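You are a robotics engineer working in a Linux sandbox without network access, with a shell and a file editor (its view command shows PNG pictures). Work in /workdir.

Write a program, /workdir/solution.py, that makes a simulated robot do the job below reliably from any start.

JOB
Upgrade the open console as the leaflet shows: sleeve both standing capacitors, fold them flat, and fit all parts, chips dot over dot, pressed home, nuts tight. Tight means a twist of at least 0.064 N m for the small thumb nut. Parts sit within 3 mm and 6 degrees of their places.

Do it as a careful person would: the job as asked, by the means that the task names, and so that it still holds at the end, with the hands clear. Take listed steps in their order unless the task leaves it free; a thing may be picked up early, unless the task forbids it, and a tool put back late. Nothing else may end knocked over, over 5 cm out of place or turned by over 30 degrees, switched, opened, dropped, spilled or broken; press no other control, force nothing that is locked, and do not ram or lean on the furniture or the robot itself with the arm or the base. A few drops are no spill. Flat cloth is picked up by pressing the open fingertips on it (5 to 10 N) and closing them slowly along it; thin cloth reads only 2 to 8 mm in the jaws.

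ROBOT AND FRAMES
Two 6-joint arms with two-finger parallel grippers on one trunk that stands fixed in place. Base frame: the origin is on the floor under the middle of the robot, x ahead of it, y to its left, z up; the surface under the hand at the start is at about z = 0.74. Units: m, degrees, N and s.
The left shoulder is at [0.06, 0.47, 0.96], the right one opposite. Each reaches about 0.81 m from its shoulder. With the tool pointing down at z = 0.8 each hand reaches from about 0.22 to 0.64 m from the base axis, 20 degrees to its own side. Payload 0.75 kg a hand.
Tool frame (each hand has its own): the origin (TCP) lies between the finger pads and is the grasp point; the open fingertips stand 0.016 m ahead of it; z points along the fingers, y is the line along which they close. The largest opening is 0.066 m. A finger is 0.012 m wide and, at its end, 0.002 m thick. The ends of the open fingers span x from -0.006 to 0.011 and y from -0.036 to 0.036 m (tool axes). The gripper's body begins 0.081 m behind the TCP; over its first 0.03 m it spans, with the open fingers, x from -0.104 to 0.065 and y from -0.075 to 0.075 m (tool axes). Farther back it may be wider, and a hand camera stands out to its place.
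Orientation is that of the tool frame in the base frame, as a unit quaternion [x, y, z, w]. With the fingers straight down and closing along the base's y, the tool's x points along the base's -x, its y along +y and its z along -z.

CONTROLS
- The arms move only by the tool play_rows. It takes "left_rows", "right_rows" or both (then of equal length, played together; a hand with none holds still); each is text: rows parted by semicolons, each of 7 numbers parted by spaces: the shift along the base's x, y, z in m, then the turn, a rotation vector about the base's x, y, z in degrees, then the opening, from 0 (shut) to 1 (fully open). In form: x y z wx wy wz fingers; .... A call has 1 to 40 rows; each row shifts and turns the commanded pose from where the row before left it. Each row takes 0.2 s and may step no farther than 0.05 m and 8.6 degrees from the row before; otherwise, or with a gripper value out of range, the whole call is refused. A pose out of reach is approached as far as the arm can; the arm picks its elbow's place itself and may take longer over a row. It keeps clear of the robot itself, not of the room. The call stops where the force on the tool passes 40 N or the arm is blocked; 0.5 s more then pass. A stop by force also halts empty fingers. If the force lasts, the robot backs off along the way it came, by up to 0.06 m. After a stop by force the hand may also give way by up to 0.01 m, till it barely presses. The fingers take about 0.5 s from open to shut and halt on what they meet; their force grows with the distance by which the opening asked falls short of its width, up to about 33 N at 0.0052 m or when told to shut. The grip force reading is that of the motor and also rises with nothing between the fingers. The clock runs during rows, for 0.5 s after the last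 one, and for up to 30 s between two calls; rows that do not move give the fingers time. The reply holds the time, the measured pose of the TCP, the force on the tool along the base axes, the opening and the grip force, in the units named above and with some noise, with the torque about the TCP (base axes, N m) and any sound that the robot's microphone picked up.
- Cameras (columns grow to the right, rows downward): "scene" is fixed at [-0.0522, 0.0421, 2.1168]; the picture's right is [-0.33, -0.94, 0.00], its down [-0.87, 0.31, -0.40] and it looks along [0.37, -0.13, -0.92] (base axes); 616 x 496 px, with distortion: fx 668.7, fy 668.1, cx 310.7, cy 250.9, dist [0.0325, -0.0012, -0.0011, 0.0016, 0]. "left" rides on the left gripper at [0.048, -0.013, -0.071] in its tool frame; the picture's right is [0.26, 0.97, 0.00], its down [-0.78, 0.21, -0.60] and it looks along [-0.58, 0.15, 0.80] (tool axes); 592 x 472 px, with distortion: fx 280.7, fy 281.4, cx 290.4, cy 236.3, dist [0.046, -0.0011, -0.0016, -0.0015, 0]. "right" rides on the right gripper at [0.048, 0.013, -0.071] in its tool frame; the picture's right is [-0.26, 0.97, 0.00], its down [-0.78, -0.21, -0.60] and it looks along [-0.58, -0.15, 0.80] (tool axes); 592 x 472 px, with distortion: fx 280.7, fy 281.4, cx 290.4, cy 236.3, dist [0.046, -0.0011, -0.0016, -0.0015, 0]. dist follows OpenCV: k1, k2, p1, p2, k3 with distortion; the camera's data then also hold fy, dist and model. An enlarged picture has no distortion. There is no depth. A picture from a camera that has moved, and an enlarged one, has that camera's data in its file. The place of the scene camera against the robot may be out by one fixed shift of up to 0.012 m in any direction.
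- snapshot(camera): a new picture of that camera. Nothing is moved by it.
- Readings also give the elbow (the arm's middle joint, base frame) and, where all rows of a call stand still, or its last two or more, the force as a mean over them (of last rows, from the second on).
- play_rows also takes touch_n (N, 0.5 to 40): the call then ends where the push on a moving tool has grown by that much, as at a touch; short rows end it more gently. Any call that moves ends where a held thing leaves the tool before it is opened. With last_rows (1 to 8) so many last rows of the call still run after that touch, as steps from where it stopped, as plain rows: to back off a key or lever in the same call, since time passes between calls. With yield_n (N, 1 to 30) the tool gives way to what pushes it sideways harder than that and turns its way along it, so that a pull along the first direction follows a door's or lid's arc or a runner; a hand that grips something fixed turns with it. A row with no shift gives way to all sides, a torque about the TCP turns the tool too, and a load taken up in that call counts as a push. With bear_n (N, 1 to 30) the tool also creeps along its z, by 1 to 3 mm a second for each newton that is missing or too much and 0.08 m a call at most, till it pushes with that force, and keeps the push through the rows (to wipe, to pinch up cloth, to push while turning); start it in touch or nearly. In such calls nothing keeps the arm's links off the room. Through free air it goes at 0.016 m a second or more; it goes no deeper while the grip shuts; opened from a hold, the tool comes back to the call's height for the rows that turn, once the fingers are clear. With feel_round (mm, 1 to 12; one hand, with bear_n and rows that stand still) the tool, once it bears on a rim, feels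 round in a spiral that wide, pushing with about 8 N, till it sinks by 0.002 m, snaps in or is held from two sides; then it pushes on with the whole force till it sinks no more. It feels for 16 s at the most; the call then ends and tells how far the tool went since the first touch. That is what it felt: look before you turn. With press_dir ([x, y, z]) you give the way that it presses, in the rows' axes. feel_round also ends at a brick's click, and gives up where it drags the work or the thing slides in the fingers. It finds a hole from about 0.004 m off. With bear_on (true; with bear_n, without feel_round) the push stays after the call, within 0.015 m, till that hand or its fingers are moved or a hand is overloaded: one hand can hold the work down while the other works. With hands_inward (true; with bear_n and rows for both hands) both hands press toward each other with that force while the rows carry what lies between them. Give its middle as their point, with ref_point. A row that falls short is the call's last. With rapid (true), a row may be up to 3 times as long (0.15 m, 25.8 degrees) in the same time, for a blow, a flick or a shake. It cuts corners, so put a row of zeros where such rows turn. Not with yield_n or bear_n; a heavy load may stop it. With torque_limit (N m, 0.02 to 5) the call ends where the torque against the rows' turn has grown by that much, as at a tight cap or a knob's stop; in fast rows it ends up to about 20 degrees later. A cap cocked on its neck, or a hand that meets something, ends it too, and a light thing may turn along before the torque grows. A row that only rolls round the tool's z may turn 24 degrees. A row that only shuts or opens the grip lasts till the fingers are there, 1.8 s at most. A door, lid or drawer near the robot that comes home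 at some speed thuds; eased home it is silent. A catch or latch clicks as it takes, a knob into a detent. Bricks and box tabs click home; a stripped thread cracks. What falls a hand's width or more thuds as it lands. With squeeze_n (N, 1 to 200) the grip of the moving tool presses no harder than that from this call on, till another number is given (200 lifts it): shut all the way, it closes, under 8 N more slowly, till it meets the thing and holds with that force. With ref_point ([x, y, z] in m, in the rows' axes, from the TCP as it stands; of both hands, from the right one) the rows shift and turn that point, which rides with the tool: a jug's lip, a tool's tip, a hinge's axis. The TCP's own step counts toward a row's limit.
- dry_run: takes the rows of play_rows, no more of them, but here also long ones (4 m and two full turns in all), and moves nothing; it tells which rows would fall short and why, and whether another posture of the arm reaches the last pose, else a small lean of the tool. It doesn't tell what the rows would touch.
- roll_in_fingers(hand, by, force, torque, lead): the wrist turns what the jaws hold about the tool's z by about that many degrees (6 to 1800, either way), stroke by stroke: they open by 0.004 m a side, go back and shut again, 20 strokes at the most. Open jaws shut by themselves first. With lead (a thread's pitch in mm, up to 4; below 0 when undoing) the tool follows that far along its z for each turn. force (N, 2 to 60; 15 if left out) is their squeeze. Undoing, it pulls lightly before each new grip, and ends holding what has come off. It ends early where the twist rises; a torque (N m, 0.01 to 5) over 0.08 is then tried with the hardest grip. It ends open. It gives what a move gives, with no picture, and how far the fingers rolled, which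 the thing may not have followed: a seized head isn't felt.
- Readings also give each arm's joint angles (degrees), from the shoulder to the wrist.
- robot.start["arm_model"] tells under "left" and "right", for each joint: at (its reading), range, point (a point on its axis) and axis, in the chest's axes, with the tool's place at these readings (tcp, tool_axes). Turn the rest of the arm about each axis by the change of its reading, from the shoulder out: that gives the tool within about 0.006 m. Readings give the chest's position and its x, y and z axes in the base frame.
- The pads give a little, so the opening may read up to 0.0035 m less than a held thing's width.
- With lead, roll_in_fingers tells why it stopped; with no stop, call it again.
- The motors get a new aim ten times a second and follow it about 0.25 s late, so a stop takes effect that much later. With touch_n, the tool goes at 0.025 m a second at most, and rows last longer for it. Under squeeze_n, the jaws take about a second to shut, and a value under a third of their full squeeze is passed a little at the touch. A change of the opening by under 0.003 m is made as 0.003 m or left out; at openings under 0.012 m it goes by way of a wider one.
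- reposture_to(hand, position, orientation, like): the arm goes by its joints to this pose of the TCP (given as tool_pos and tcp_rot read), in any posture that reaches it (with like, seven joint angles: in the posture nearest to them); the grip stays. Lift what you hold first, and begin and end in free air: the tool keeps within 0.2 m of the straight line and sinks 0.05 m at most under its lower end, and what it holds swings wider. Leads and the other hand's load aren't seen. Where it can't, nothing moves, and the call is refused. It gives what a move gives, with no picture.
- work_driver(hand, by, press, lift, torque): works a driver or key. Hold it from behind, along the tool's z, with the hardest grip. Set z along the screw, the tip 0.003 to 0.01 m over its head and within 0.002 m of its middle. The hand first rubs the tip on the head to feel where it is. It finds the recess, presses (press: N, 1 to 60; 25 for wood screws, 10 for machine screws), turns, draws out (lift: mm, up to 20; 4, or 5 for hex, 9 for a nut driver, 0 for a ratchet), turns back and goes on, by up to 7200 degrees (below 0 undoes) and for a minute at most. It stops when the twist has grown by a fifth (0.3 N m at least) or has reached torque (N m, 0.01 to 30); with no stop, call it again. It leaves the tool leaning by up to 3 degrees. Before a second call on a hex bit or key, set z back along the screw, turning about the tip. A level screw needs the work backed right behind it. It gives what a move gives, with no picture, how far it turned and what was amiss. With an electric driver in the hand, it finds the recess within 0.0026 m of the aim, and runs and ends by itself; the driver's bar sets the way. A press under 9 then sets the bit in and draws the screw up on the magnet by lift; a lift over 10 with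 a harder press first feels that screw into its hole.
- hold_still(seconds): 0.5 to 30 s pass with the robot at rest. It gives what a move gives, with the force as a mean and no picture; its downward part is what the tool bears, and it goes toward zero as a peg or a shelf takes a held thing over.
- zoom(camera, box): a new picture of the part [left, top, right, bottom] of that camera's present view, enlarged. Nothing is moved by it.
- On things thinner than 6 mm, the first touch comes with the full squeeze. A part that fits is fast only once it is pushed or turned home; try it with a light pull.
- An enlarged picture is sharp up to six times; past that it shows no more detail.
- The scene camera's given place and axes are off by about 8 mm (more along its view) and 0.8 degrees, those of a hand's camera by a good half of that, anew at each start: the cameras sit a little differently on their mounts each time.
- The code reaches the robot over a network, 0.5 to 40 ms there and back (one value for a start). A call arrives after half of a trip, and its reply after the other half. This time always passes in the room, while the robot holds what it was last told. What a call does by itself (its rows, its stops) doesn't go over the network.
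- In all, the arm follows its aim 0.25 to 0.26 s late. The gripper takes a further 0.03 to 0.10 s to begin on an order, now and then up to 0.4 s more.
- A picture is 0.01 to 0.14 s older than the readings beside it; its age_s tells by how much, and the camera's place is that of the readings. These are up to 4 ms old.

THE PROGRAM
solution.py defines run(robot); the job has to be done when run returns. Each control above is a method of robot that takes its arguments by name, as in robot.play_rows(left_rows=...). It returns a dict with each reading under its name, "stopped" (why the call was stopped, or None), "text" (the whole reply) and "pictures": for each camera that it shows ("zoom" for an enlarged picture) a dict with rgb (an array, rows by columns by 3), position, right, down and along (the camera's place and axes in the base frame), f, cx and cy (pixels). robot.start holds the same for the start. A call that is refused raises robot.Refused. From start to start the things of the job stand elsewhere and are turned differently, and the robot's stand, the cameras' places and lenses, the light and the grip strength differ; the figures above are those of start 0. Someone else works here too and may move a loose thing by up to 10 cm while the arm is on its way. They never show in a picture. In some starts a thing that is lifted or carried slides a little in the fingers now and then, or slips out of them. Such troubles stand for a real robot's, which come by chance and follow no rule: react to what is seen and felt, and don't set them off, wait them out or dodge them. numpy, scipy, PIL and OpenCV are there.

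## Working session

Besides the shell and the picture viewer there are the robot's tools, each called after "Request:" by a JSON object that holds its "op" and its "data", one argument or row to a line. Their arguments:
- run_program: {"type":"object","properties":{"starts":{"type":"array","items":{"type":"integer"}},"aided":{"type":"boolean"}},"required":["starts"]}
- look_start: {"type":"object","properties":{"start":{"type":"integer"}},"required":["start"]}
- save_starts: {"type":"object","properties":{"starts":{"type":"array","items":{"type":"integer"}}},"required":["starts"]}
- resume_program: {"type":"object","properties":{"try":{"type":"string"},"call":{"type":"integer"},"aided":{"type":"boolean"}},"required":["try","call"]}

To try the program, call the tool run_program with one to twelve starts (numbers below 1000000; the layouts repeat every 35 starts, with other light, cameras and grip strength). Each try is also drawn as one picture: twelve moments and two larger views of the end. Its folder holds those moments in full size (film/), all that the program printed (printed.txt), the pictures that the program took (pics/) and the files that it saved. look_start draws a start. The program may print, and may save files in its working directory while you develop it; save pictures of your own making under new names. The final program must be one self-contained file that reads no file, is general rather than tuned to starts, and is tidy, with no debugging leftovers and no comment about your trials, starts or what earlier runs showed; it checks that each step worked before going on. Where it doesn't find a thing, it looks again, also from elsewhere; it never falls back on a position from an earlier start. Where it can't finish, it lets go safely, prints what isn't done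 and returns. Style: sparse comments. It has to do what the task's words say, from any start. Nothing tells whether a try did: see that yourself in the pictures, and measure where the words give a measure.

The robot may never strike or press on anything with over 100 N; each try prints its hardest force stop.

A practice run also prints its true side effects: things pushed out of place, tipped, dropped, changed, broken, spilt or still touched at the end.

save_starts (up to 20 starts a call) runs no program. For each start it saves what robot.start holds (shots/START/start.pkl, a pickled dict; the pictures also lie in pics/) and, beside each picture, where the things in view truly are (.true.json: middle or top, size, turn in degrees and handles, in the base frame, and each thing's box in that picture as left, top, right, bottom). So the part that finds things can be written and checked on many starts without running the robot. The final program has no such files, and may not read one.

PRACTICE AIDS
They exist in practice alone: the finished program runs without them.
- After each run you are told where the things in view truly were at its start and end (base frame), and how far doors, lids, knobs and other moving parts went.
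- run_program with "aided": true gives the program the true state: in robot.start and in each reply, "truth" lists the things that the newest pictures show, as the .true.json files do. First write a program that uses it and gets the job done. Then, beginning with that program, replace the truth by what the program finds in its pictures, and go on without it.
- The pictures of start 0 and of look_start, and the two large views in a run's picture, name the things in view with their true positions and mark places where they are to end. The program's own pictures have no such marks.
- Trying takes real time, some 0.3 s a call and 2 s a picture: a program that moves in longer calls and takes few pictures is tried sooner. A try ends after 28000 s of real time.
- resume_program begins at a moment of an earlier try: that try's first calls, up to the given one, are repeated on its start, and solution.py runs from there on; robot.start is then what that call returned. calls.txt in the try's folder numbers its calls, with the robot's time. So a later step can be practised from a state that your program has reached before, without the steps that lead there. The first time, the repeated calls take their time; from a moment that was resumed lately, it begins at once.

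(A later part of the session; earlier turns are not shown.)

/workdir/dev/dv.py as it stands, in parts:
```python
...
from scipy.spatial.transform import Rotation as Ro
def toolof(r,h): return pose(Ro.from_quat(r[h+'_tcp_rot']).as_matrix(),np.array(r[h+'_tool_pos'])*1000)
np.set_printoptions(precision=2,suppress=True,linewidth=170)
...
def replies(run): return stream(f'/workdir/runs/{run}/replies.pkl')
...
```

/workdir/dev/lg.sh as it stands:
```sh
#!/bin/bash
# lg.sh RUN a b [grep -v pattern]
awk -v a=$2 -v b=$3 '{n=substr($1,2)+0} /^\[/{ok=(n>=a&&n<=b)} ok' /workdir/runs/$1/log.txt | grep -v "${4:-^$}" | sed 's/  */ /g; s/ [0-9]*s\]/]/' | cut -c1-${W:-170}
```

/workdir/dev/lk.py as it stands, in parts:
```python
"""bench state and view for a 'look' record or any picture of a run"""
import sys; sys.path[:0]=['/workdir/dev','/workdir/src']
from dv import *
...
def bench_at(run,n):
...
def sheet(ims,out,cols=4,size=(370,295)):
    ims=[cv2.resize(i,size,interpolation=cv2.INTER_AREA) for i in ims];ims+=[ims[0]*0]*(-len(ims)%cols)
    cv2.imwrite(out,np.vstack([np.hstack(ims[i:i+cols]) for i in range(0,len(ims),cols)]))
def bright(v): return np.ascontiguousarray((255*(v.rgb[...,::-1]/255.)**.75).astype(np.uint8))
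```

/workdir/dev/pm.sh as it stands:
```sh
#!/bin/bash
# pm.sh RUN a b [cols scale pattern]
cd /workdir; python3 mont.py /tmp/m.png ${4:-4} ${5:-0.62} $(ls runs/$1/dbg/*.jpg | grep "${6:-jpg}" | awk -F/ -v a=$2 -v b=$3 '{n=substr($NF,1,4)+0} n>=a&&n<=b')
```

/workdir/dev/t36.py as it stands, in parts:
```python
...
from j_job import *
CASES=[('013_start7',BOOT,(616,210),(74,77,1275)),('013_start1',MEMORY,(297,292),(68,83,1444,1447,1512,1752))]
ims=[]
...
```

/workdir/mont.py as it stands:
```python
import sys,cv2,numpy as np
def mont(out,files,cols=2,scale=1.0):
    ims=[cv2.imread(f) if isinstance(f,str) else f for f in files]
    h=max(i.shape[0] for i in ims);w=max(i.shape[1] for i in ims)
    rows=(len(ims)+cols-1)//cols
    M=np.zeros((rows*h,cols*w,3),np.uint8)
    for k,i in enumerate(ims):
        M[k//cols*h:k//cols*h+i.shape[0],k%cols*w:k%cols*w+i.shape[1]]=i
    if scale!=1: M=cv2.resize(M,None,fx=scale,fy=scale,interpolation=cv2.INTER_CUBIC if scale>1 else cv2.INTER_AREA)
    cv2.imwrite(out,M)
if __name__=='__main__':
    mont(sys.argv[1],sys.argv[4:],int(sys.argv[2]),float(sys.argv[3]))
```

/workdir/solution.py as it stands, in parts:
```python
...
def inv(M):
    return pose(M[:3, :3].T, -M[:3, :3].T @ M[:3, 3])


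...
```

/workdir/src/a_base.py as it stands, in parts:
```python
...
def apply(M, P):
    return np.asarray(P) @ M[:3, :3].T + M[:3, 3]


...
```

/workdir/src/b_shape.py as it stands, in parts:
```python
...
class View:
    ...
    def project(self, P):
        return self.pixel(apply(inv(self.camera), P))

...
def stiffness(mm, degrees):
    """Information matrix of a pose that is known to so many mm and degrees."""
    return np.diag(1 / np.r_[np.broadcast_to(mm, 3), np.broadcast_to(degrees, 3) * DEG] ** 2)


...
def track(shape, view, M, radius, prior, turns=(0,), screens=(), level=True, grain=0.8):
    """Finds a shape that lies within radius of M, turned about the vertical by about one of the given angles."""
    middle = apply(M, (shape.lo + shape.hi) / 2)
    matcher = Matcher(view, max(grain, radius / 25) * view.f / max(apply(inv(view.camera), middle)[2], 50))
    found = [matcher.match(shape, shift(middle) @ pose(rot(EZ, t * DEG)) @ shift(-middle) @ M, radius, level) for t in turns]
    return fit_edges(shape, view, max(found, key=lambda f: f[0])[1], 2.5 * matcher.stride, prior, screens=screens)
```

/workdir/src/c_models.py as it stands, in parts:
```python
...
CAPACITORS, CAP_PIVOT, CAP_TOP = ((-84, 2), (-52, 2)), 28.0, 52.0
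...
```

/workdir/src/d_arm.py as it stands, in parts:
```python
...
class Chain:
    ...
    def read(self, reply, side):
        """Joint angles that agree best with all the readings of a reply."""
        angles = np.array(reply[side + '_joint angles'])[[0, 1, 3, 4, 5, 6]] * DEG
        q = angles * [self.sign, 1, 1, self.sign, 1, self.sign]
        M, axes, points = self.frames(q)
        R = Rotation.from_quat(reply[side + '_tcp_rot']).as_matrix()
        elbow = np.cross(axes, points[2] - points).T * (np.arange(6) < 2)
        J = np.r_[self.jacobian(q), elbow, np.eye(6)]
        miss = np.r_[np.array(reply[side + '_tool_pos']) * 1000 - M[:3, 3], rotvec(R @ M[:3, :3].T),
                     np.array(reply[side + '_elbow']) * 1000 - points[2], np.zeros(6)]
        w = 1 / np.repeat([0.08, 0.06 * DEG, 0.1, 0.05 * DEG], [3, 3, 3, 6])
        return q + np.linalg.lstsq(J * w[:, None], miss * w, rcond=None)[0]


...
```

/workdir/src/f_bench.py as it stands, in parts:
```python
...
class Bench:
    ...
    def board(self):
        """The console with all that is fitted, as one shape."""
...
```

View /tmp/m.png

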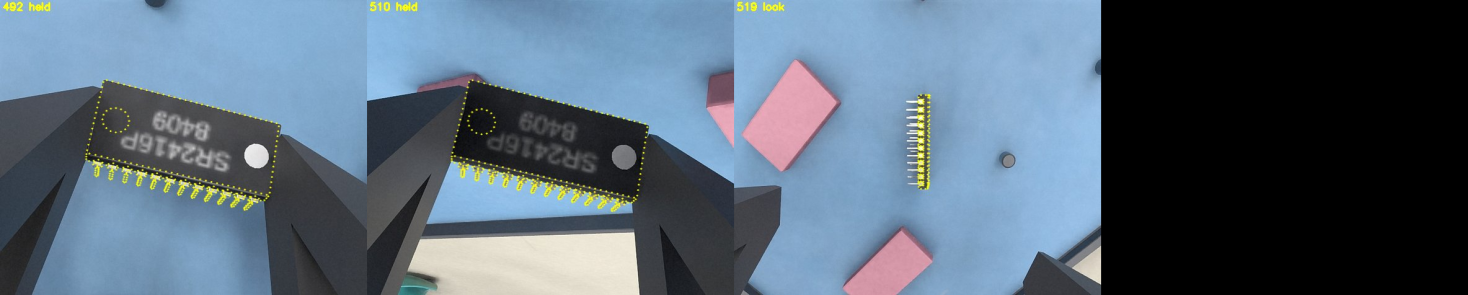

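```bash
cd /workdir && grep -A16 "survey" runs/013_start15/log.txt | head -17 | cut -c1-150; W=300 dev/lg.sh 013_start15 1060 1075 "descend\|feel\|console"; grep -n "heat sink" runs/013_start15/log.txt | cut -c1-250 | head -12
```

```text
[126 196s] survey 
    upgrade card [ 360.25 -264.83  753.59] up 1.00 worth 6048 like 1.22 False 
    cartridge guide [ 552.83 -262.43  757.25] up 1.00 worth 1785 like 0.90 False 
    modulator lid [520.75 243.1  757.32] up 1.00 worth 1685 like 0.94 False 
    jack block [ 473.13 -431.95  753.32] up -0.18 worth 1244 like 0.74 False 
    boot chip [416.53 337.17 743.89] up -1.00 worth 870 like 1.42 False 
    memory chip [288.67 293.2  743.89] up -1.00 worth 844 like 1.49 False 
    graphics chip [ 271.31 -164.73  744.  ] up 1.00 worth 782 like 0.87 True 
    memory chip [318.01 152.72 748.95] up 1.00 worth 677 like 1.07 True 
    sleeve [559.26 150.89 749.08] up 0.00 worth 613 like 1.93 False 
    thumb nut [ 506.32 -290.41  751.38] up 1.00 worth 448 like 2.21 True 
    thumb nut [ 290.26 -382.26  746.46] up 1.00 worth 433 like 2.04 True 
    sleeve [361.42 221.77 749.07] up 0.01 worth 415 like 1.47 False 
    spacer [325.44 -71.7  750.65] up 1.00 worth 191 like 2.63 True
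[126 196s] plan sleeve left stage 4.86 1.1 0.31 0.13 tip [ 0.4  0.  13. ] z [-1.  0. -0.] y [0. 1. 0.]
[130 234s] confirm sleeve 0.88 [ 0.55  0.24 -0.48  0.27  0.18 -0.  ] own 609.11 2.25 [] False
[133 238s] refit sleeve 0.85 [ 0.37  0.24  0.09  0.03  0.34 -0.  ]
[1062] sway 1 3.5 [-0.12 0.27 0.51]
[1064] left modulator lid 0.47
[1066] press 10 [-0.08 0.68 -1.14] [-5.1 7.2 9.7] ['snap']
[1070] STEP 11 modulator lid True
[1070] plan heat sink right final 1.71 0.76 0.05 0.9 tip [ 0. -3.43 16.98] z [ 0. 0.61 -0.79] y [-1. -0. -0.]
[1074] confirm heat sink 0.54 [ 0.54 -0.04 -0.24 0.05 -0.35 0.27] own 416.32 0.83 [('graphics chip', 160), ('graphics chip', 145), ('graphics chip', 103), ('graphics chip', 90), ('graphics chip', 311), ('graphics chip', 311), ('graphics chip', 156), ('graphics chip', 156), ('heat sink', 322), ('heat
211:[398 687s] confirm memory chip 0.71 [-0.68 -0.34  0.32 -0.38 -0.18 -0.05] own 618.19 1.2 [('memory chip', 207), ('memory chip', 211), ('memory chip', 630), ('heat sink', 76)] False
403:[1070 1951s] plan heat sink right final 1.71 0.76 0.05 0.9 tip [ 0.   -3.43 16.98] z [ 0.    0.61 -0.79] y [-1. -0. -0.]
404:[1074 1963s] confirm heat sink 0.54 [ 0.54 -0.04 -0.24  0.05 -0.35  0.27] own 416.32 0.83 [('graphics chip', 160), ('graphics chip', 145), ('graphics chip', 103), ('graphics chip', 90), ('graphics chip', 311), ('graphics chip', 311), ('graphics c
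405:[1077 1969s] refit heat sink 0.49 [-0.02  0.05  0.04  0.    0.12  0.01]
427:[1103 2010s] left heat sink 6.5
440:[1121 2034s] left heat sink 10.79
456:[1142 2060s] left heat sink 7.66
477:[1168 2092s] left heat sink 0.41
482:[1176 2099s] in place heat sink 0.67 [0.79 0.28 0.21] 0.41 None
483:[1176 2099s] STEP 12 heat sink True
555:[1278 2237s] in place heat sink 0.56 [0.57 0.37 0.22] 0.41 None
```

```bash
cd /workdir && W=200 dev/lg.sh 013_start3 127 160 "xxx"; W=200 dev/lg.sh 013_start3 278 520 "descend\|feel\|sway\|refit\|at grasp" | cut -c1-170; dev/pm.sh 013_start3 290 490 6 0.42
```

```text
[129] console 0.82 751.37 [-0.05 -0.29 0.21 -0.09 0.12 0.04]
[130] descend 12 [ 0.79 -0.43 0.96]
[131] descend 4 [0.77 0.38 0.05]
[132] descend -1 [-0.05 -0.19 0.63]
[133] drag [-16. 8. 0.] 19.8 [-0.06 -0.18 -0.46]
[134] dragged [-6.56 -0.51 -0.07] [24.2 9.4 -5.5]
[139] console 0.82 766.37 [ 0.34 0.52 -0.1 -0.1 0.16 -1.38]
[142] console 0.81 747.47 [ 0.1 -0.03 0.09 -0.15 0.13 -0.01]
[143] descend 12 [-0.46 0.85 0.07]
[144] descend 4 [-0.07 0.69 -0.58]
[145] descend -1 [-0.05 0.52 0.81]
[146] drag [-9.77 8.52 0. ] 19.8 [-0.13 0.44 -0.12]
[147] dragged [-0.77 0.19 0. ] [20.9 8.5 -5.1]
[152] console 0.82 763.62 [ 0.22 -0.33 -0.05 -0.18 0.15 -0.18]
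[155] console 0.82 762.37 [ 0. 0.29 0.1 -0.15 0.15 -0.02]
[156] descend 12 [ 0.54 -0.51 1.07]
[157] descend 4 [ 0.34 -0.97 0.51]
[158] descend -1 [ 0.23 -1. 0.71]
[159] drag [-8.69 8.54 0. ] 19.8 [ 0.19 -0.9 -0.37]
[160] dragged [-0.08 -1.07 -0.38] [20. 6. -3.8]
[278] console 0.8 457.43 [-0.1 -0.29 0.26 -0.04 -0.01 -0.09]
[278] in place sleeve 0.93 [ 1.38 -0.36 0.26] 2.01 None
[278] STEP 0 sleeve True
[278] plan sleeve left final 2.28 0.95 0.2 1.14 tip [-0.1 0. 13.07] z [ 0.79 0. -0.61] y [0. 1. 0.]
[282] confirm sleeve 0.94 [-0.44 0.19 0.09 -0.06 0.06 -0. ] own 393.09 1.5 [('boot chip', 65), ('boot chip', 77), ('boot chip', 31), ('memory chip', 39), ('memory chip', 
[289] gripped 7.8 8.5 10.3
[293] held 0.87 48.55 [ 0.52 0.07 0.16 0.11 0.59 -0.34] 7.8
[294] console 0.75 566.17 [-0.14 -0.04 -0.33 -0.17 -0.08 0.05]
[297] held 0.9 48.55 [ 0.51 0.08 0.15 0.12 0.67 -0.36] 7.8
[298] console 0.72 646.09 [ 0.22 -0.39 0.26 -0.1 -0.04 -0.05]
[313] left sleeve 15.33
[317] held 0.83 48.55 [ 0.53 0.08 0.11 0.07 0.75 -0.22] 7.8
[318] console 0.75 550.51 [-0.19 0.07 -0.07 -0.14 0. 0.08]
[321] held 0.88 48.55 [ 0.52 0.09 0.12 0.08 0.83 -0.23] 7.8
[322] console 0.72 601.04 [ 0.36 -0.32 0.21 -0.08 -0.03 -0.08]
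[335] left sleeve 23.23
[339] held 0.82 50.55 [ 0.6 0.09 -0. 0.01 0.88 -0.03] 7.8
[340] console 0.75 541.23 [-0.2 0.31 -0.01 -0.14 0. 0.06]
[343] held 0.88 50.55 [ 0.51 0.1 0.09 0.04 1.22 -0.14] 7.8
[344] console 0.72 646.64 [-0.04 -0.43 -0.07 -0.15 -0.03 -0.07]
[355] left sleeve 24.16
[359] held 0.87 49.55 [ 0.52 0.11 0.12 0.02 0.52 -0.08] 7.8
[360] console 0.74 486.67 [ 0.07 0.06 0.28 -0.29 -0.05 0.16]
[363] held 0.9 49.55 [ 0.51 0.1 0.11 0.05 0.88 -0.16] 7.8
[364] console 0.72 601.4 [-0.06 -0.26 -0.28 -0.13 -0.01 -0.11]
[381] left sleeve 13.49
[385] held 0.82 49.2 [ 0.54 0.09 0.04 -0.04 -0.04 0.09] 7.8
[386] console 0.74 533.96 [ 0.01 -0.3 0.22 -0.23 0.02 0.12]
[389] held 0.88 49.55 [ 0.43 0.11 0.18 -0. 0.05 -0.01] 7.8
[390] console 0.73 657.74 [-0.13 -0.22 -0.32 -0.18 -0.05 -0.14]
[411] left sleeve 1.32
[413] held 0.86 48.2 [ 0.5 0.15 -0.08 -0.14 1.46 0.38] 7.8
[414] console 0.69 763.91 [ 0.36 0.2 0.24 -0.13 -0.17 -0.11]
[414] seen at [ 1.64 -0.13 1.36]
[419] console 0.69 640.17 [-0.25 -0.13 0.13 -0.08 -0.04 0.13]
[419] in place sleeve 0.39 [ 1.81 -3.52 0.72] 1.51 None
[422] console 0.8 899.78 [ 0.22 0.71 0.39 -0. -0.19 0.06]
[422] in place sleeve 0.28 [ 4.96 -0.91 0.13] 0.09 None
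[425] console 0.79 645.36 [ 0.24 -0.47 -0.29 0.04 -0.1 -0.09]
[425] in place sleeve 0.41 [ 3.82 -0.25 0.24] 1.58 None
[428] study sleeve [525.03 -43.68 765. ] sleeve [537.09 -52.06 769.76] up -0.07 worth 270 like 1.28 False;
[428] plan sleeve right stage 5.96 1.77 0.75 0.14 tip [-1.2 0. 7. ] z [1. 0. 0.] y [-0. -1. -0.]
[432] confirm sleeve 0.81 [-1.44 -0.58 -0.2 -0.96 2.81 -0. ] own 223.62 1.07 [('boot chip', 45), ('boot chip', 49)] False
[439] gripped 8.1 8.5 12.4
[443] slid 0.09 0.75 [-6.77 -0.04 -1.25 0.01 10.02 0.57]
[443] held 0.75 69.55 [ 0. -0. 0. 0. 0. 0.] 8.1
[449] plan sleeve right final 2.1 1.06 0.23 0.81 tip [ 0.87 0. 13.87] z [-0.71 0. -0.71] y [0. 1. 0.]
[452] confirm sleeve 0.85 [0.69 0.77 0.69 0.45 0.14 0. ] own 506.17 2.36 [('boot chip', 80), ('memory chip', 82), ('graphics chip', 64), ('graphics chip', 78), ('graphics
[459] gripped 7.8 8.5 12.2
[463] held 0.96 50.45 [-0.32 0.09 -0.08 0.3 0.51 0.7 ] 7.8
[464] console 0.83 483.46 [-0.16 -0.12 0.24 0.01 -0.11 0.09]
[467] held 0.95 49.45 [-0.31 0.09 -0.11 0.29 0.51 0.66] 7.8
[468] console 0.82 493.3 [ 0.04 0.11 -0.14 -0. -0.04 -0.04]
[487] left sleeve 0.95
[489] held 0.79 48.8 [-0.51 -0.05 0.11 0.21 -3.11 0.46] 7.8
[490] console 0.78 582.89 [ 0.22 0.4 0.17 -0.03 -0.01 0.03]
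[490] seen at [-0.97 0.67 0.38]
[495] console 0.79 576.95 [-0.19 -0.39 0.14 -0.1 -0.04 0.08]
[495] in place sleeve 0.33 [ 4.11 1.55 -0.4 ] 0.6 None
[498] console 0.78 883.94 [-0.27 0.1 -0.22 -0.05 0.2 -0.22]
[498] in place sleeve 0.47 [-1.77 -2.37 0.13] 2.16 None
[498] STEP 1 sleeve True
[501] console 0.74 541.43 [ 0.15 0. 0.29 -0. -0.22 -0.03]
[505] folded [ 3.9 1.23 -0.3 ] [-10.3 -11.1 5.4] []
[509] console 0.72 489.79 [ 0.16 -0.32 0.13 -0. -0.15 0.01]
[509] fold [0.67 0.23 0.23 0.23 0.26 0.21] [ 0.54 -0.2 0.31 -0. 0. -0. ]
[512] console 0.74 661.36 [ 0.16 0.36 0.16 0.07 -0.17 0.05]
[516] folded [ 2.09 0.7 -1.33] [-7.2 -7.4 5.3] []
[520] console 0.73 535.04 [ 0.1 -0.2 -0.06 -0.01 -0.07 0. ]
[520] fold [0.54 0.28 0.2 0.35 0.29 0.3 ] [ 1.63 -0.33 -1.39 -0. -0.01 0. ]
[520] plan boot chip left stage 2.39 0.17 0.25 0.21 tip [ 0. -0.19 4.83] z [ 0. -0.13 -0.99] y [1. 0. 0.]
```

View /tmp/m.png

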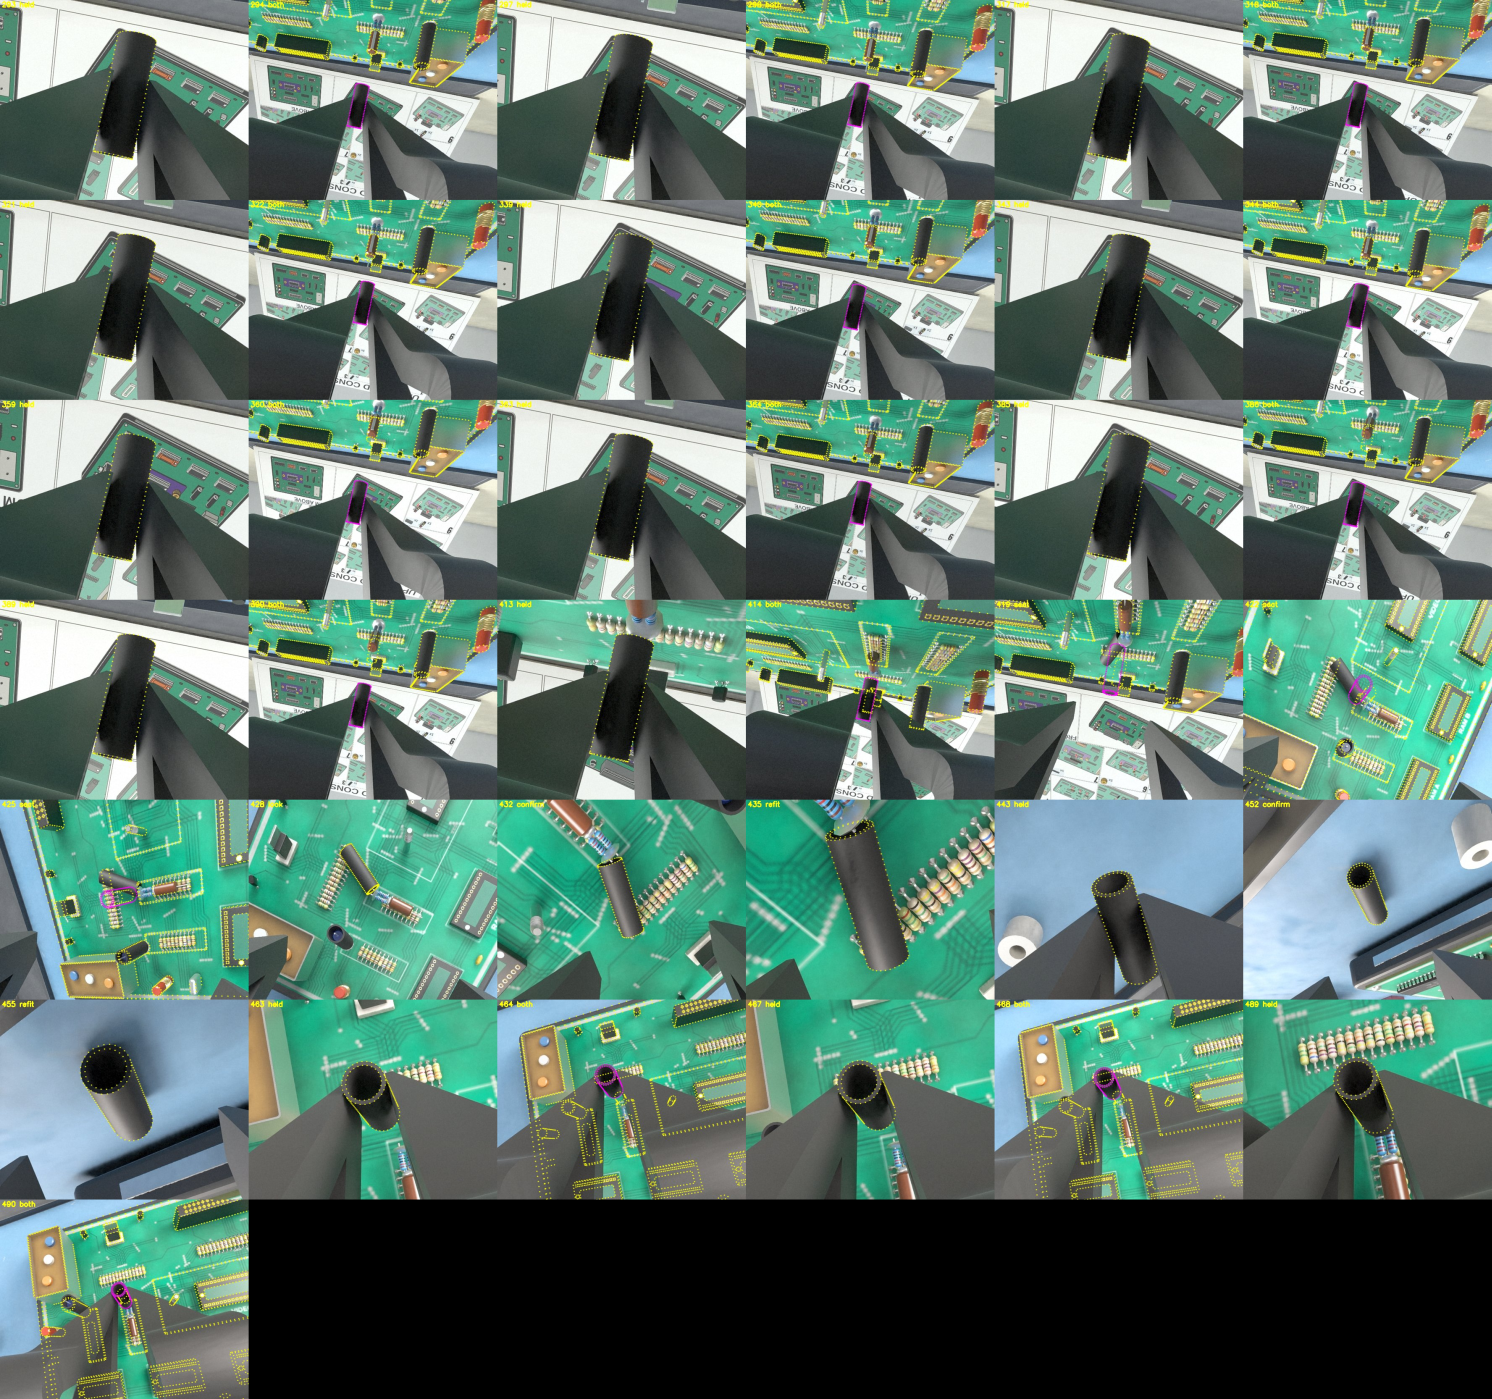

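```bash
cd /workdir && W=200 dev/lg.sh 013_start3 298 411 "held\|console" | cut -c1-100 | head -90; python3 - <<'EOF'
import sys; sys.path[:0]=['/workdir/dev','/workdir/src']
from lk import *
run='013_start3';ims=[]
for n in (278,294,298,318,322,340,344,360,364,386,390,419):
    b,view,st=bench_at(run,n)
    fit=track(b.board(),view,b.console,10,stiffness(4,1),grain=.5)
    P=apply(fit.pose,[*CAPACITORS[1],42]);u=view.project(P);s=view.f/apply(inv(view.camera),P)[2];h=28*s
    im=bright(view)
    for z in(28,52,60): cv2.circle(im,tuple(np.int32(view.project(apply(fit.pose,[*CAPACITORS[1],z]))*16)),20,(255,0,255),-1,cv2.LINE_AA,4)
    A=np.array([[150/h,0,150-u[0]*150/h],[0,150/h,150-u[1]*150/h]]);im=cv2.warpAffine(im,A,(300,300),flags=cv2.INTER_CUBIC);cv2.putText(im,str(n),(2,14),0,.5,(0,255,255),1);ims.append(im)
sheet(ims,'/tmp/m.png',4,(300,300))
EOF
```

```text
[300] descend 2.5 [-0.64 -0.34 -1.56]
[301] descend 2.5 [-0.67 -0.36 -1.77]
[302] descend 2.5 [-0.78 -0.43 -2.23]
[303] feel 30.5 [ 0.44 -0.2 30.02] 1.75 2.1
[304] feel 28.5 [ 1.33 0.16 30.44] 4.18 2.9
[305] sway 1 28.5 [-2.03 1.27 25.11]
[306] feel 26.5 [-1.93 1.21 25.13] 2.02 2.2
[307] feel 24.5 [-0.66 -0. 23.29] 2.17 4.4
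[308] feel 22.5 [ 0.34 -1.77 24.34] 5.23 2.7
[309] sway 2 22.5 [-1.13 0.32 21.19]
[310] feel 20.5 [-1.17 0.66 19.28] 2.16 4.1
[311] feel 18.5 [-1.24 0.72 18.24] 3.13 3.5
[312] feel 16.5 [-1.19 0.66 16.31] 3.2 3.2
[313] feel 14.5 [-1.3 0.64 15.33] 4.22 4.1
[313] left sleeve 15.33
[324] descend 2.5 [0.76 1.29 1.06]
[325] descend 2.5 [ 0.37 1.75 -1.47]
[326] descend 2.5 [-0.07 0.04 -1.58]
[327] feel 30.5 [-0.03 -0.17 30.59] 1.67 3.3
[328] feel 28.5 [-0.08 -0.22 30.42] 3.5 3.0
[329] feel 26.5 [-0.38 -0.23 28.23] 0.0 3.6
[330] feel 24.5 [-0.43 -0.48 24.85] 0.0 4.3
[331] feel 22.5 [ 0.83 0.02 23.59] 0.0 2.7
[332] feel 18.5 [ 1.42 -0.32 23.43] 3.84 5.5
[333] sway 1 18.5 [ 0.14 -1.93 23.21]
[334] feel 16.5 [ 0.44 -1.95 23.35] 5.76 5.5
[335] sway 2 16.5 [-0.91 -1.91 23.23]
[335] left sleeve 23.23
[346] descend 2.5 [-0.88 0.39 1.06]
[347] descend 2.5 [-0.49 0.78 -0.13]
[348] descend 2.5 [-0.62 0.84 -2.41]
[349] feel 30.5 [-0.45 -0.9 30.76] 2.67 2.7
[350] feel 28.5 [-0.35 -1.3 30.83] 4.74 3.4
[351] sway 1 28.5 [ 0.72 1.21 27.13]
[352] feel 26.5 [ 0.83 1.23 27.16] 3.07 3.1
[353] feel 24.5 [ 0.84 0.89 26.3 ] 4.21 3.6
[354] sway 2 24.5 [-0.4 -1.67 24.59]
[355] feel 22.5 [-0.15 -1.68 24.16] 4.08 3.5
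[355] left sleeve 24.16
[366] descend 2.5 [ 0.83 1.54 -0.46]
[367] descend 2.5 [-0.99 1.19 -3.88]
[368] descend 2.5 [-0.33 -0.83 -3.1 ]
[369] feel 30.5 [-0.35 -0.81 29.23] 1.82 3.5
[370] feel 28.5 [-0.25 -0.36 25.52] 0.0 3.3
[371] feel 26.5 [ 0.06 -0.43 25.62] 2.09 3.8
[372] feel 24.5 [ 0.14 -0.27 24.3 ] 2.78 4.1
[373] feel 22.5 [ 0.53 -1.01 23.58] 4.05 5.0
[374] sway 1 22.5 [ 0.66 -1.42 23.73]
[375] sway 2 22.5 [ 0.48 1.36 19.69]
[376] feel 20.5 [ 0.39 1.36 19.58] 2.06 3.1
[377] feel 18.5 [ 0.38 1.2 18.96] 3.44 4.0
[378] feel 16.5 [ 0.61 1.19 16.4 ] 0.0 4.5
[379] feel 12.5 [ 0.73 1.17 14.6 ] 2.2 6.0
[380] feel 10.5 [ 0.66 1. 13.32] 2.91 5.9
[381] feel 8.5 [ 0.96 0.91 13.49] 5.09 7.8
[381] left sleeve 13.49
[392] descend 2.5 [-0.98 1.1 -1.29]
[393] descend 2.5 [-0.98 1.18 -2.31]
[394] descend 2.5 [-0.35 -0.16 -2.67]
[395] feel 30.5 [-0.35 -0.06 29.73] 1.9 2.0
[396] feel 28.5 [ 0.01 -0.22 29.58] 3.74 3.4
[397] feel 26.5 [ 0.7 0.1 26.42] 0.0 3.3
[398] feel 24.5 [ 0.39 0.28 25.19] 0.0 3.4
[399] feel 22.5 [ 1.63 -0.22 26.07] 2.89 4.0
[400] feel 20.5 [ 1.65 -0.38 24.19] 3.0 3.5
[401] feel 18.5 [ 1.12 0.49 19.67] 0.0 4.5
[402] feel 14.5 [ 1.27 0.52 17.22] 0.0 4.2
[403] feel 10.5 [ 1.31 0.34 12.5 ] 0.0 4.0
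[404] feel 6.5 [1.65 0.22 9.38] 0.0 4.9
[405] feel 2.5 [ 2.34 -0.4 7.72] 2.34 5.3
[406] feel 0.5 [ 0.97 -1.27 6.13] 2.75 4.4
[407] feel -1.5 [ 0.96 -1.36 6.05] 4.67 5.5
[408] sway 1 -1.5 [-2.21 -2.76 2.45]
[409] feel -3.5 [-2.13 -2.75 2.46] 3.08 4.8
[410] feel -5.5 [-2.12 -2.78 2.45] 5.06 6.0
[411] sway 2 -5.5 [ 0.24 -1.23 1.32]
[411] left sleeve 1.32
```

View /tmp/m.png

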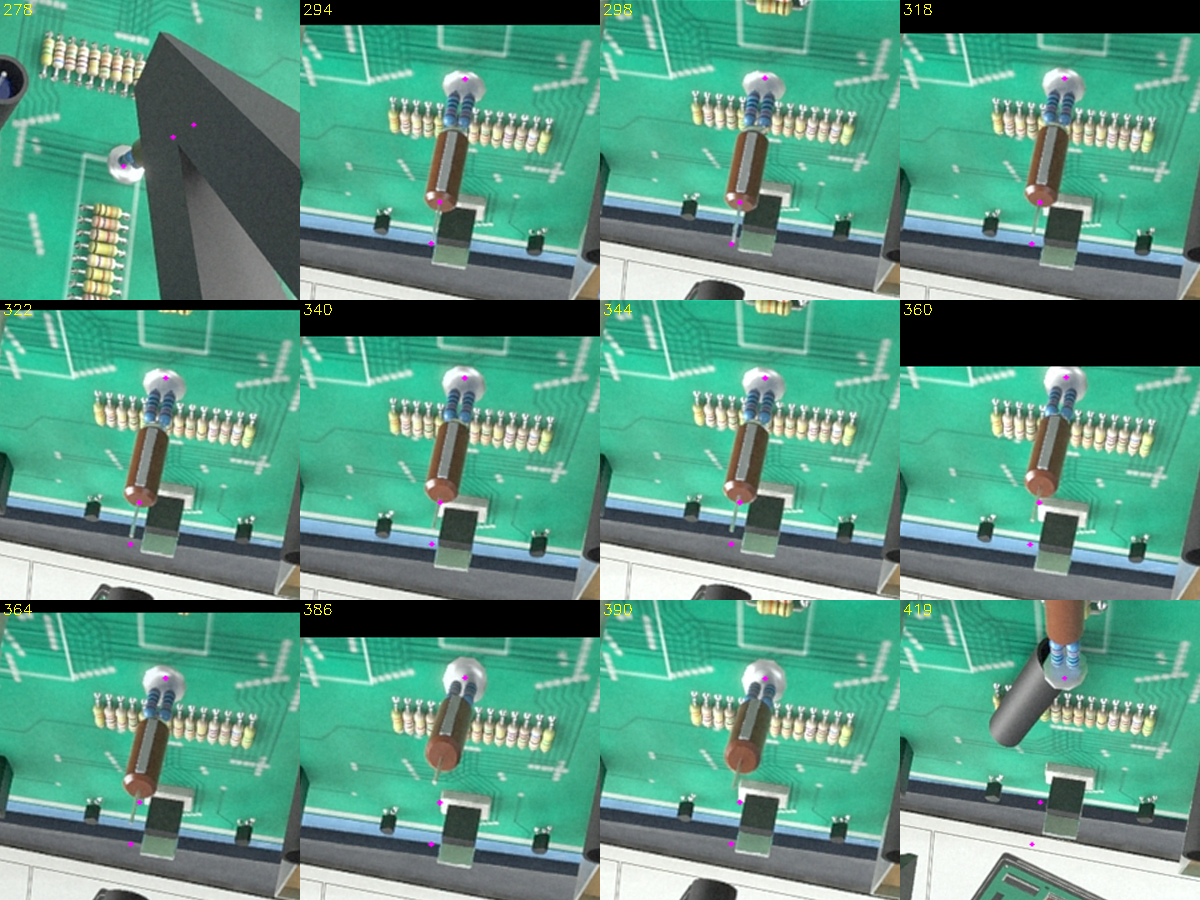

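```bash
cd /workdir && W=260 dev/lg.sh 013_start6 126 136 "descend\|feel\|sway\|refit\|at grasp";  W=260 dev/lg.sh 013_start6 205 232 "descend\|feel\|sway\|refit\|at grasp"; W=260 dev/lg.sh 013_start6 1174 1200 "descend\|feel\|sway"; python3 mont.py /tmp/m.png 4 0.62 $(ls runs/013_start6/dbg/{0130,0135,0139,0208,0213,0216,0229,1177,1182,1183,1185,1186}* 2>/dev/null)
```

```text
[126] tray [ 456.35 -101.92 745. 0. 0. 0. ] [ 0. -1. 0. 0. 0. 0.]
[126] survey 
 upgrade card [ 421.97 -337.65 761.33] up 1.00 worth 5716 like 1.11 False 
 cartridge guide [ 556.21 -311.88 757.7 ] up 1.00 worth 1788 like 0.85 False 
 modulator lid [520.19 193.73 757.32] up 1.00 worth 1761 like 1.02 False 
 graphics chip [ 278.99 -322.93 743.84] up -1.00 worth 903 like 1.01 False 
 memory chip [448.11 150.73 748.84] up 1.00 worth 886 like 1.47 True 
 memory chip [463.23 92.62 748.82] up 1.00 worth 860 like 1.49 True 
 boot chip [328.39 182.58 751.54] up 0.99 worth 848 like 1.27 True 
 heat sink [575.77 91.1 757.49] up 1.00 worth 735 like 1.07 False 
 sleeve [539.87 136.93 749.02] up 0.01 worth 474 like 1.55 False 
 jack block [ 454.86 -512.49 752.82] up 1.00 worth 450 like 0.30 False 
 thumb nut [ 472.08 -370.86 751.45] up 1.00 worth 439 like 2.36 True 
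 thumb nut [ 392.12 -510.77 746.31] up 1.00 worth 420 like 1.98 True 
 sleeve [299.65 103.52 744.05] up -0.00 worth 381 like 1.57 False 
 spacer [ 527.35 -366.06 750.68] up 1.00 worth 351 like 2.17 True 
 spacer [ 419.54 -258.99 750.67] up 1.00 worth 347 like 2.26 True
[126] plan sleeve left stage 4.97 0.18 1.33 0.15 tip [ 3.21 3.1 13. ] z [-0.5 0.87 0. ] y [0. 0. 1.]
[127] tight travel 22.92 [254. 22.12]
[130] confirm sleeve 0.49 [-6.54 -3.67 1.2 -2.77 4.96 -0.03] own -46.42 -0.17 [] False
[130] TROUBLE the sleeve does not lie as it seemed to
[135] study sleeve [299.65 103.52 745. ] sleeve [299.93 103. 744.18] up -0.00 worth 279 like 1.09 False;
[135] plan sleeve left final 2.3 0.92 0.2 1.19 tip [-0.1 0. 12.93] z [0.79 0. 0.61] y [0. 1. 0.]
[205] console 0.8 454.33 [-0.18 0.22 0.48 -0.22 -0.27 -0.04]
[205] in place sleeve 0.79 [ 3.99 -0.52 0.24] 2.18 None
[205] STEP 0 sleeve True
[205] plan sleeve left stage 4.97 0.16 1.33 0.17 tip [ 3.21 3.1 13. ] z [-0.5 0.87 0. ] y [0. 0. 1.]
[205] tight travel 40.38 [ 6.49 22.09]
[208] confirm sleeve 0.51 [-6.95 -3.64 0.58 -3.34 5.82 0. ] own -20.9 -0.08 [('memory chip', 52), ('memory chip', 52)] True
[208] TROUBLE the sleeve does not lie as it seemed to
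[210] tight travel 80.0 [-1083.01 56.42]
[213] study sleeve [299.93 103. 745. ] sleeve [300.13 103.03 744.15] up 0.01 worth 381 like 1.45 False;
[213] plan sleeve left stage 5.08 0.23 1.35 0.2 tip [ 5. 2.1 13. ] z [0. 1. 0.] y [0. 0. 1.]
[213] tight travel 120.0 [56.44 20.78]
[216] confirm sleeve 0.5 [-7.28 0.37 0.75 0.05 7.12 0.05] own -48.54 -0.18 [] False
[216] TROUBLE the sleeve does not lie as it seemed to
[218] tight travel 80.0 [-1084.83 66.97]
[221] study sleeve [300.13 103.03 745. ] sleeve [300.17 103.25 744.38] up -0.01 worth 299 like 1.18 False;
[221] plan sleeve left stage 5.08 0.23 1.35 0.2 tip [ 5. 2.1 13. ] z [0. 1. 0.] y [0. 0. 1.]
[221] tight travel 160.0 [67.02 20.93]
[224] confirm sleeve 0.49 [-7.17 0.22 1.02 0.04 6.92 0.07] own -54.9 -0.2 [] False
[224] TROUBLE the sleeve does not lie as it seemed to
[226] tight travel 480.0 [53.64 73.53]
[226] TROUBLE no free way for the arm
[226] plan sleeve left stage 5.08 0.23 1.35 0.2 tip [ 5. 2.1 13. ] z [0. 1. 0.] y [0. 0. 1.]
[229] confirm sleeve 0.5 [-7.2 0.35 0.97 -0. 6.95 0.07] own -55.3 -0.21 [] False
[229] TROUBLE the sleeve does not lie as it seemed to
[231] tight travel 760.0 [55.44 73.99]
[231] TROUBLE no free way for the arm
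[231] plan sleeve left stage 5.08 0.23 1.35 0.2 tip [ 5. 2.1 13. ] z [0. 1. 0.] y [0. 0. 1.]
[1174] study sleeve [299.61 102.68 745. ] sleeve [300.18 103.21 744.47] up 0.02 worth 287 like 1.13 False;
[1174] plan sleeve left stage 5.12 0.26 1.35 0.18 tip [ 5. -2.1 13. ] z [-0. -1. 0.] y [-0. -0. -1.]
[1174] tight travel 174.39 [ 75.86 -1119.1 ]
[1177] confirm sleeve 0.49 [-4.2 -0.53 -0.77 0.05 -6.88 0.14] own -45.04 -0.17 [] False
[1177] TROUBLE the sleeve does not lie as it seemed to
[1179] tight travel 600.0 [55.53 73.99]
[1179] TROUBLE no free way for the arm
[1179] plan sleeve left stage 5.12 0.26 1.35 0.18 tip [-5. -2.1 13. ] z [-0. -1. 0.] y [0. 0. 1.]
[1182] confirm sleeve 0.63 [-0.28 0.1 0.13 -0. -0.04 -0. ] own 132.43 0.53 [] False
[1185] refit sleeve 0.6 [-0.07 -0.06 -0.07 0.14 -0.02 -0. ]
[1188] at grasp 2.04 [ 1.28 -1.03 0.58]
[1189] gripped 25.8 26.0 6.9
[1190] tight travel 40.0 [17. 24.]
[1193] held 0.96 59.0 [ 0.15 0.1 -0.09 0.33 0.08 -0.64] 25.8
[1199] plan sleeve left final 2.13 1.06 0.23 0.84 tip [ 0.87 0. 13.87] z [-0.71 0. -0.71] y [0. 1. 0.]
```

View /tmp/m.png

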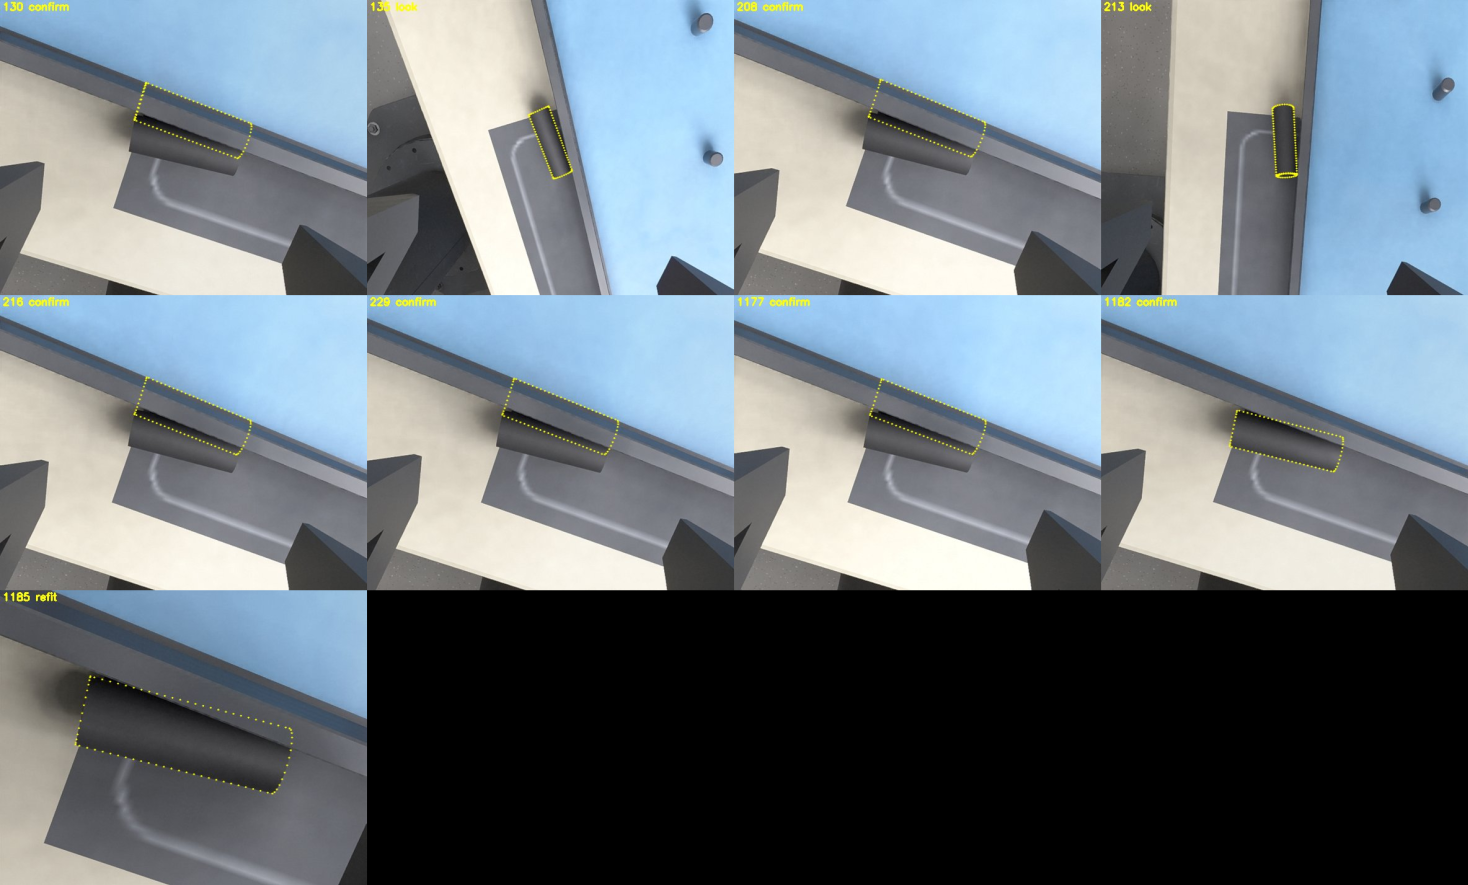

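```bash
cd /workdir && grep -h "tight travel" runs/013_*/log.txt | awk '{print $5, $6,$7,$8}' | tr -d '[]' | awk '$1>100' | sort | uniq -c | sort -k2 -n | tail -40; W=200 dev/lg.sh 013_start7 404 432 "descend\|feel\|sway" | uniq; python3 - <<'EOF'
import sys; sys.path[:0]=['/workdir/dev','/workdir/src']
from dv import *
for n,name,kw,r in replies('013_start7'):
    if n in(304,307,376,379,422,425,428,431): print(n,name,[ (h,r[h+'_tool_pos'],r[h+'_joint angles']) for h in('left','right')])
EOF
```

```text
      1 120.0 56.44 20.78 
      1 158.71  75.86 -1118.94
      1 160.0 -1082.97 75.86 
      1 160.0 67.02 20.93 
      1 162.59 69.86 21.87 
      1 173.2 69.86 21.35 
      1 174.39  75.86 -1119.1
      1 200.0 -1073.63 24. 
      1 200.0 -1082.04 75.86 
      1 200.0 -1084.65 69.86 
      1 237.73 73.72 22.79 
      1 280.0 -1084.68 69.86 
      1 280.0 239.72 75.45 
      1 320.0 -1083.51 73.69 
      1 480.0 53.64 73.53 
      1 600.0 205.92 208.94 
      1 600.0 55.53 73.99 
      1 640.0 -1083.22 73.53 
      1 680.0 233.72 156.55 
      1 720.0 84.93 80.06 
      1 760.0 55.44 73.99 
      1 840.0 -1081.88 71.77 
      1 1080.0 205.86 212.1 
      6 1120.0 75.45 71.53 
      1 1200.0 194.06 191.41 
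      1 1360.0 239.72 168.96 
[407] plan boot chip right stage 4.09 0.15 0.32 0.13 tip [0. 1.5 6.3] z [ 0. -1. 0.] y [1. 0. 0.]
[410] confirm boot chip 0.41 [ 2.36 -0.25 3.05 -1.86 2.49 6.39] own 0.0 0.0 [('boot chip', 39), ('boot chip', 39), ('boot chip', 194), ('boot chip', 194), ('graphics chip', 64), ('graphics chip', 212)
[410] TROUBLE the boot chip does not lie as it seemed to
[413] study boot chip [311.55 -46.4 745. ]
[413] look round boot chip [311.55 -46.4 752.98]
[419] plan boot chip right stage 6.99 1.31 0.28 1.0 tip [ 0. -0.56 6.86] z [ 0. -0.71 0.71] y [-1. -0. -0.]
[419] tight travel 30.01 [168.29 28.03]
[422] confirm boot chip 0.39 [-0.76 -0.37 -0.52 0.1 -0.06 0.57] own -164.61 -0.38 [] False
[422] TROUBLE the boot chip does not lie as it seemed to
[422] tight travel 40.0 [28.03 80.28]
[425] study boot chip [314.58 -51.81 745. ]
[425] look round boot chip [314.58 -51.81 755.64]
[428] tight travel 1360.0 [239.72 168.96]
[428] TROUBLE no free way for the arm
[428] tight travel 280.0 [239.72 75.45]
[431] study boot chip [ 306.14 -198.47 745. ]
[431] tight travel 1120.0 [75.45 71.53]
[431] TROUBLE no free way for the arm
[431] tight travel 1120.0 [75.45 71.53]
[431] TROUBLE no free way for the arm
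[431] tight travel 1120.0 [75.45 71.53]
[431] TROUBLE no free way for the arm
[431] tight travel 1120.0 [75.45 71.53]
[431] TROUBLE no free way for the arm
[431] tight travel 1120.0 [75.45 71.53]
[431] TROUBLE no free way for the arm
[431] tight travel 1120.0 [75.45 71.53]
[431] TROUBLE no free way for the arm
[431] STEP 2 boot chip False
[431] plan memory chip left final 1.08 0.3 0.36 0.42 tip [-8.14 0. 5.68] z [ 0.26 0. -0.97] y [-0. -1. -0.]Traceback (most recent call last):
  File "<stdin>", line 4, in <module>
KeyError: 'left_tool_pos'
```

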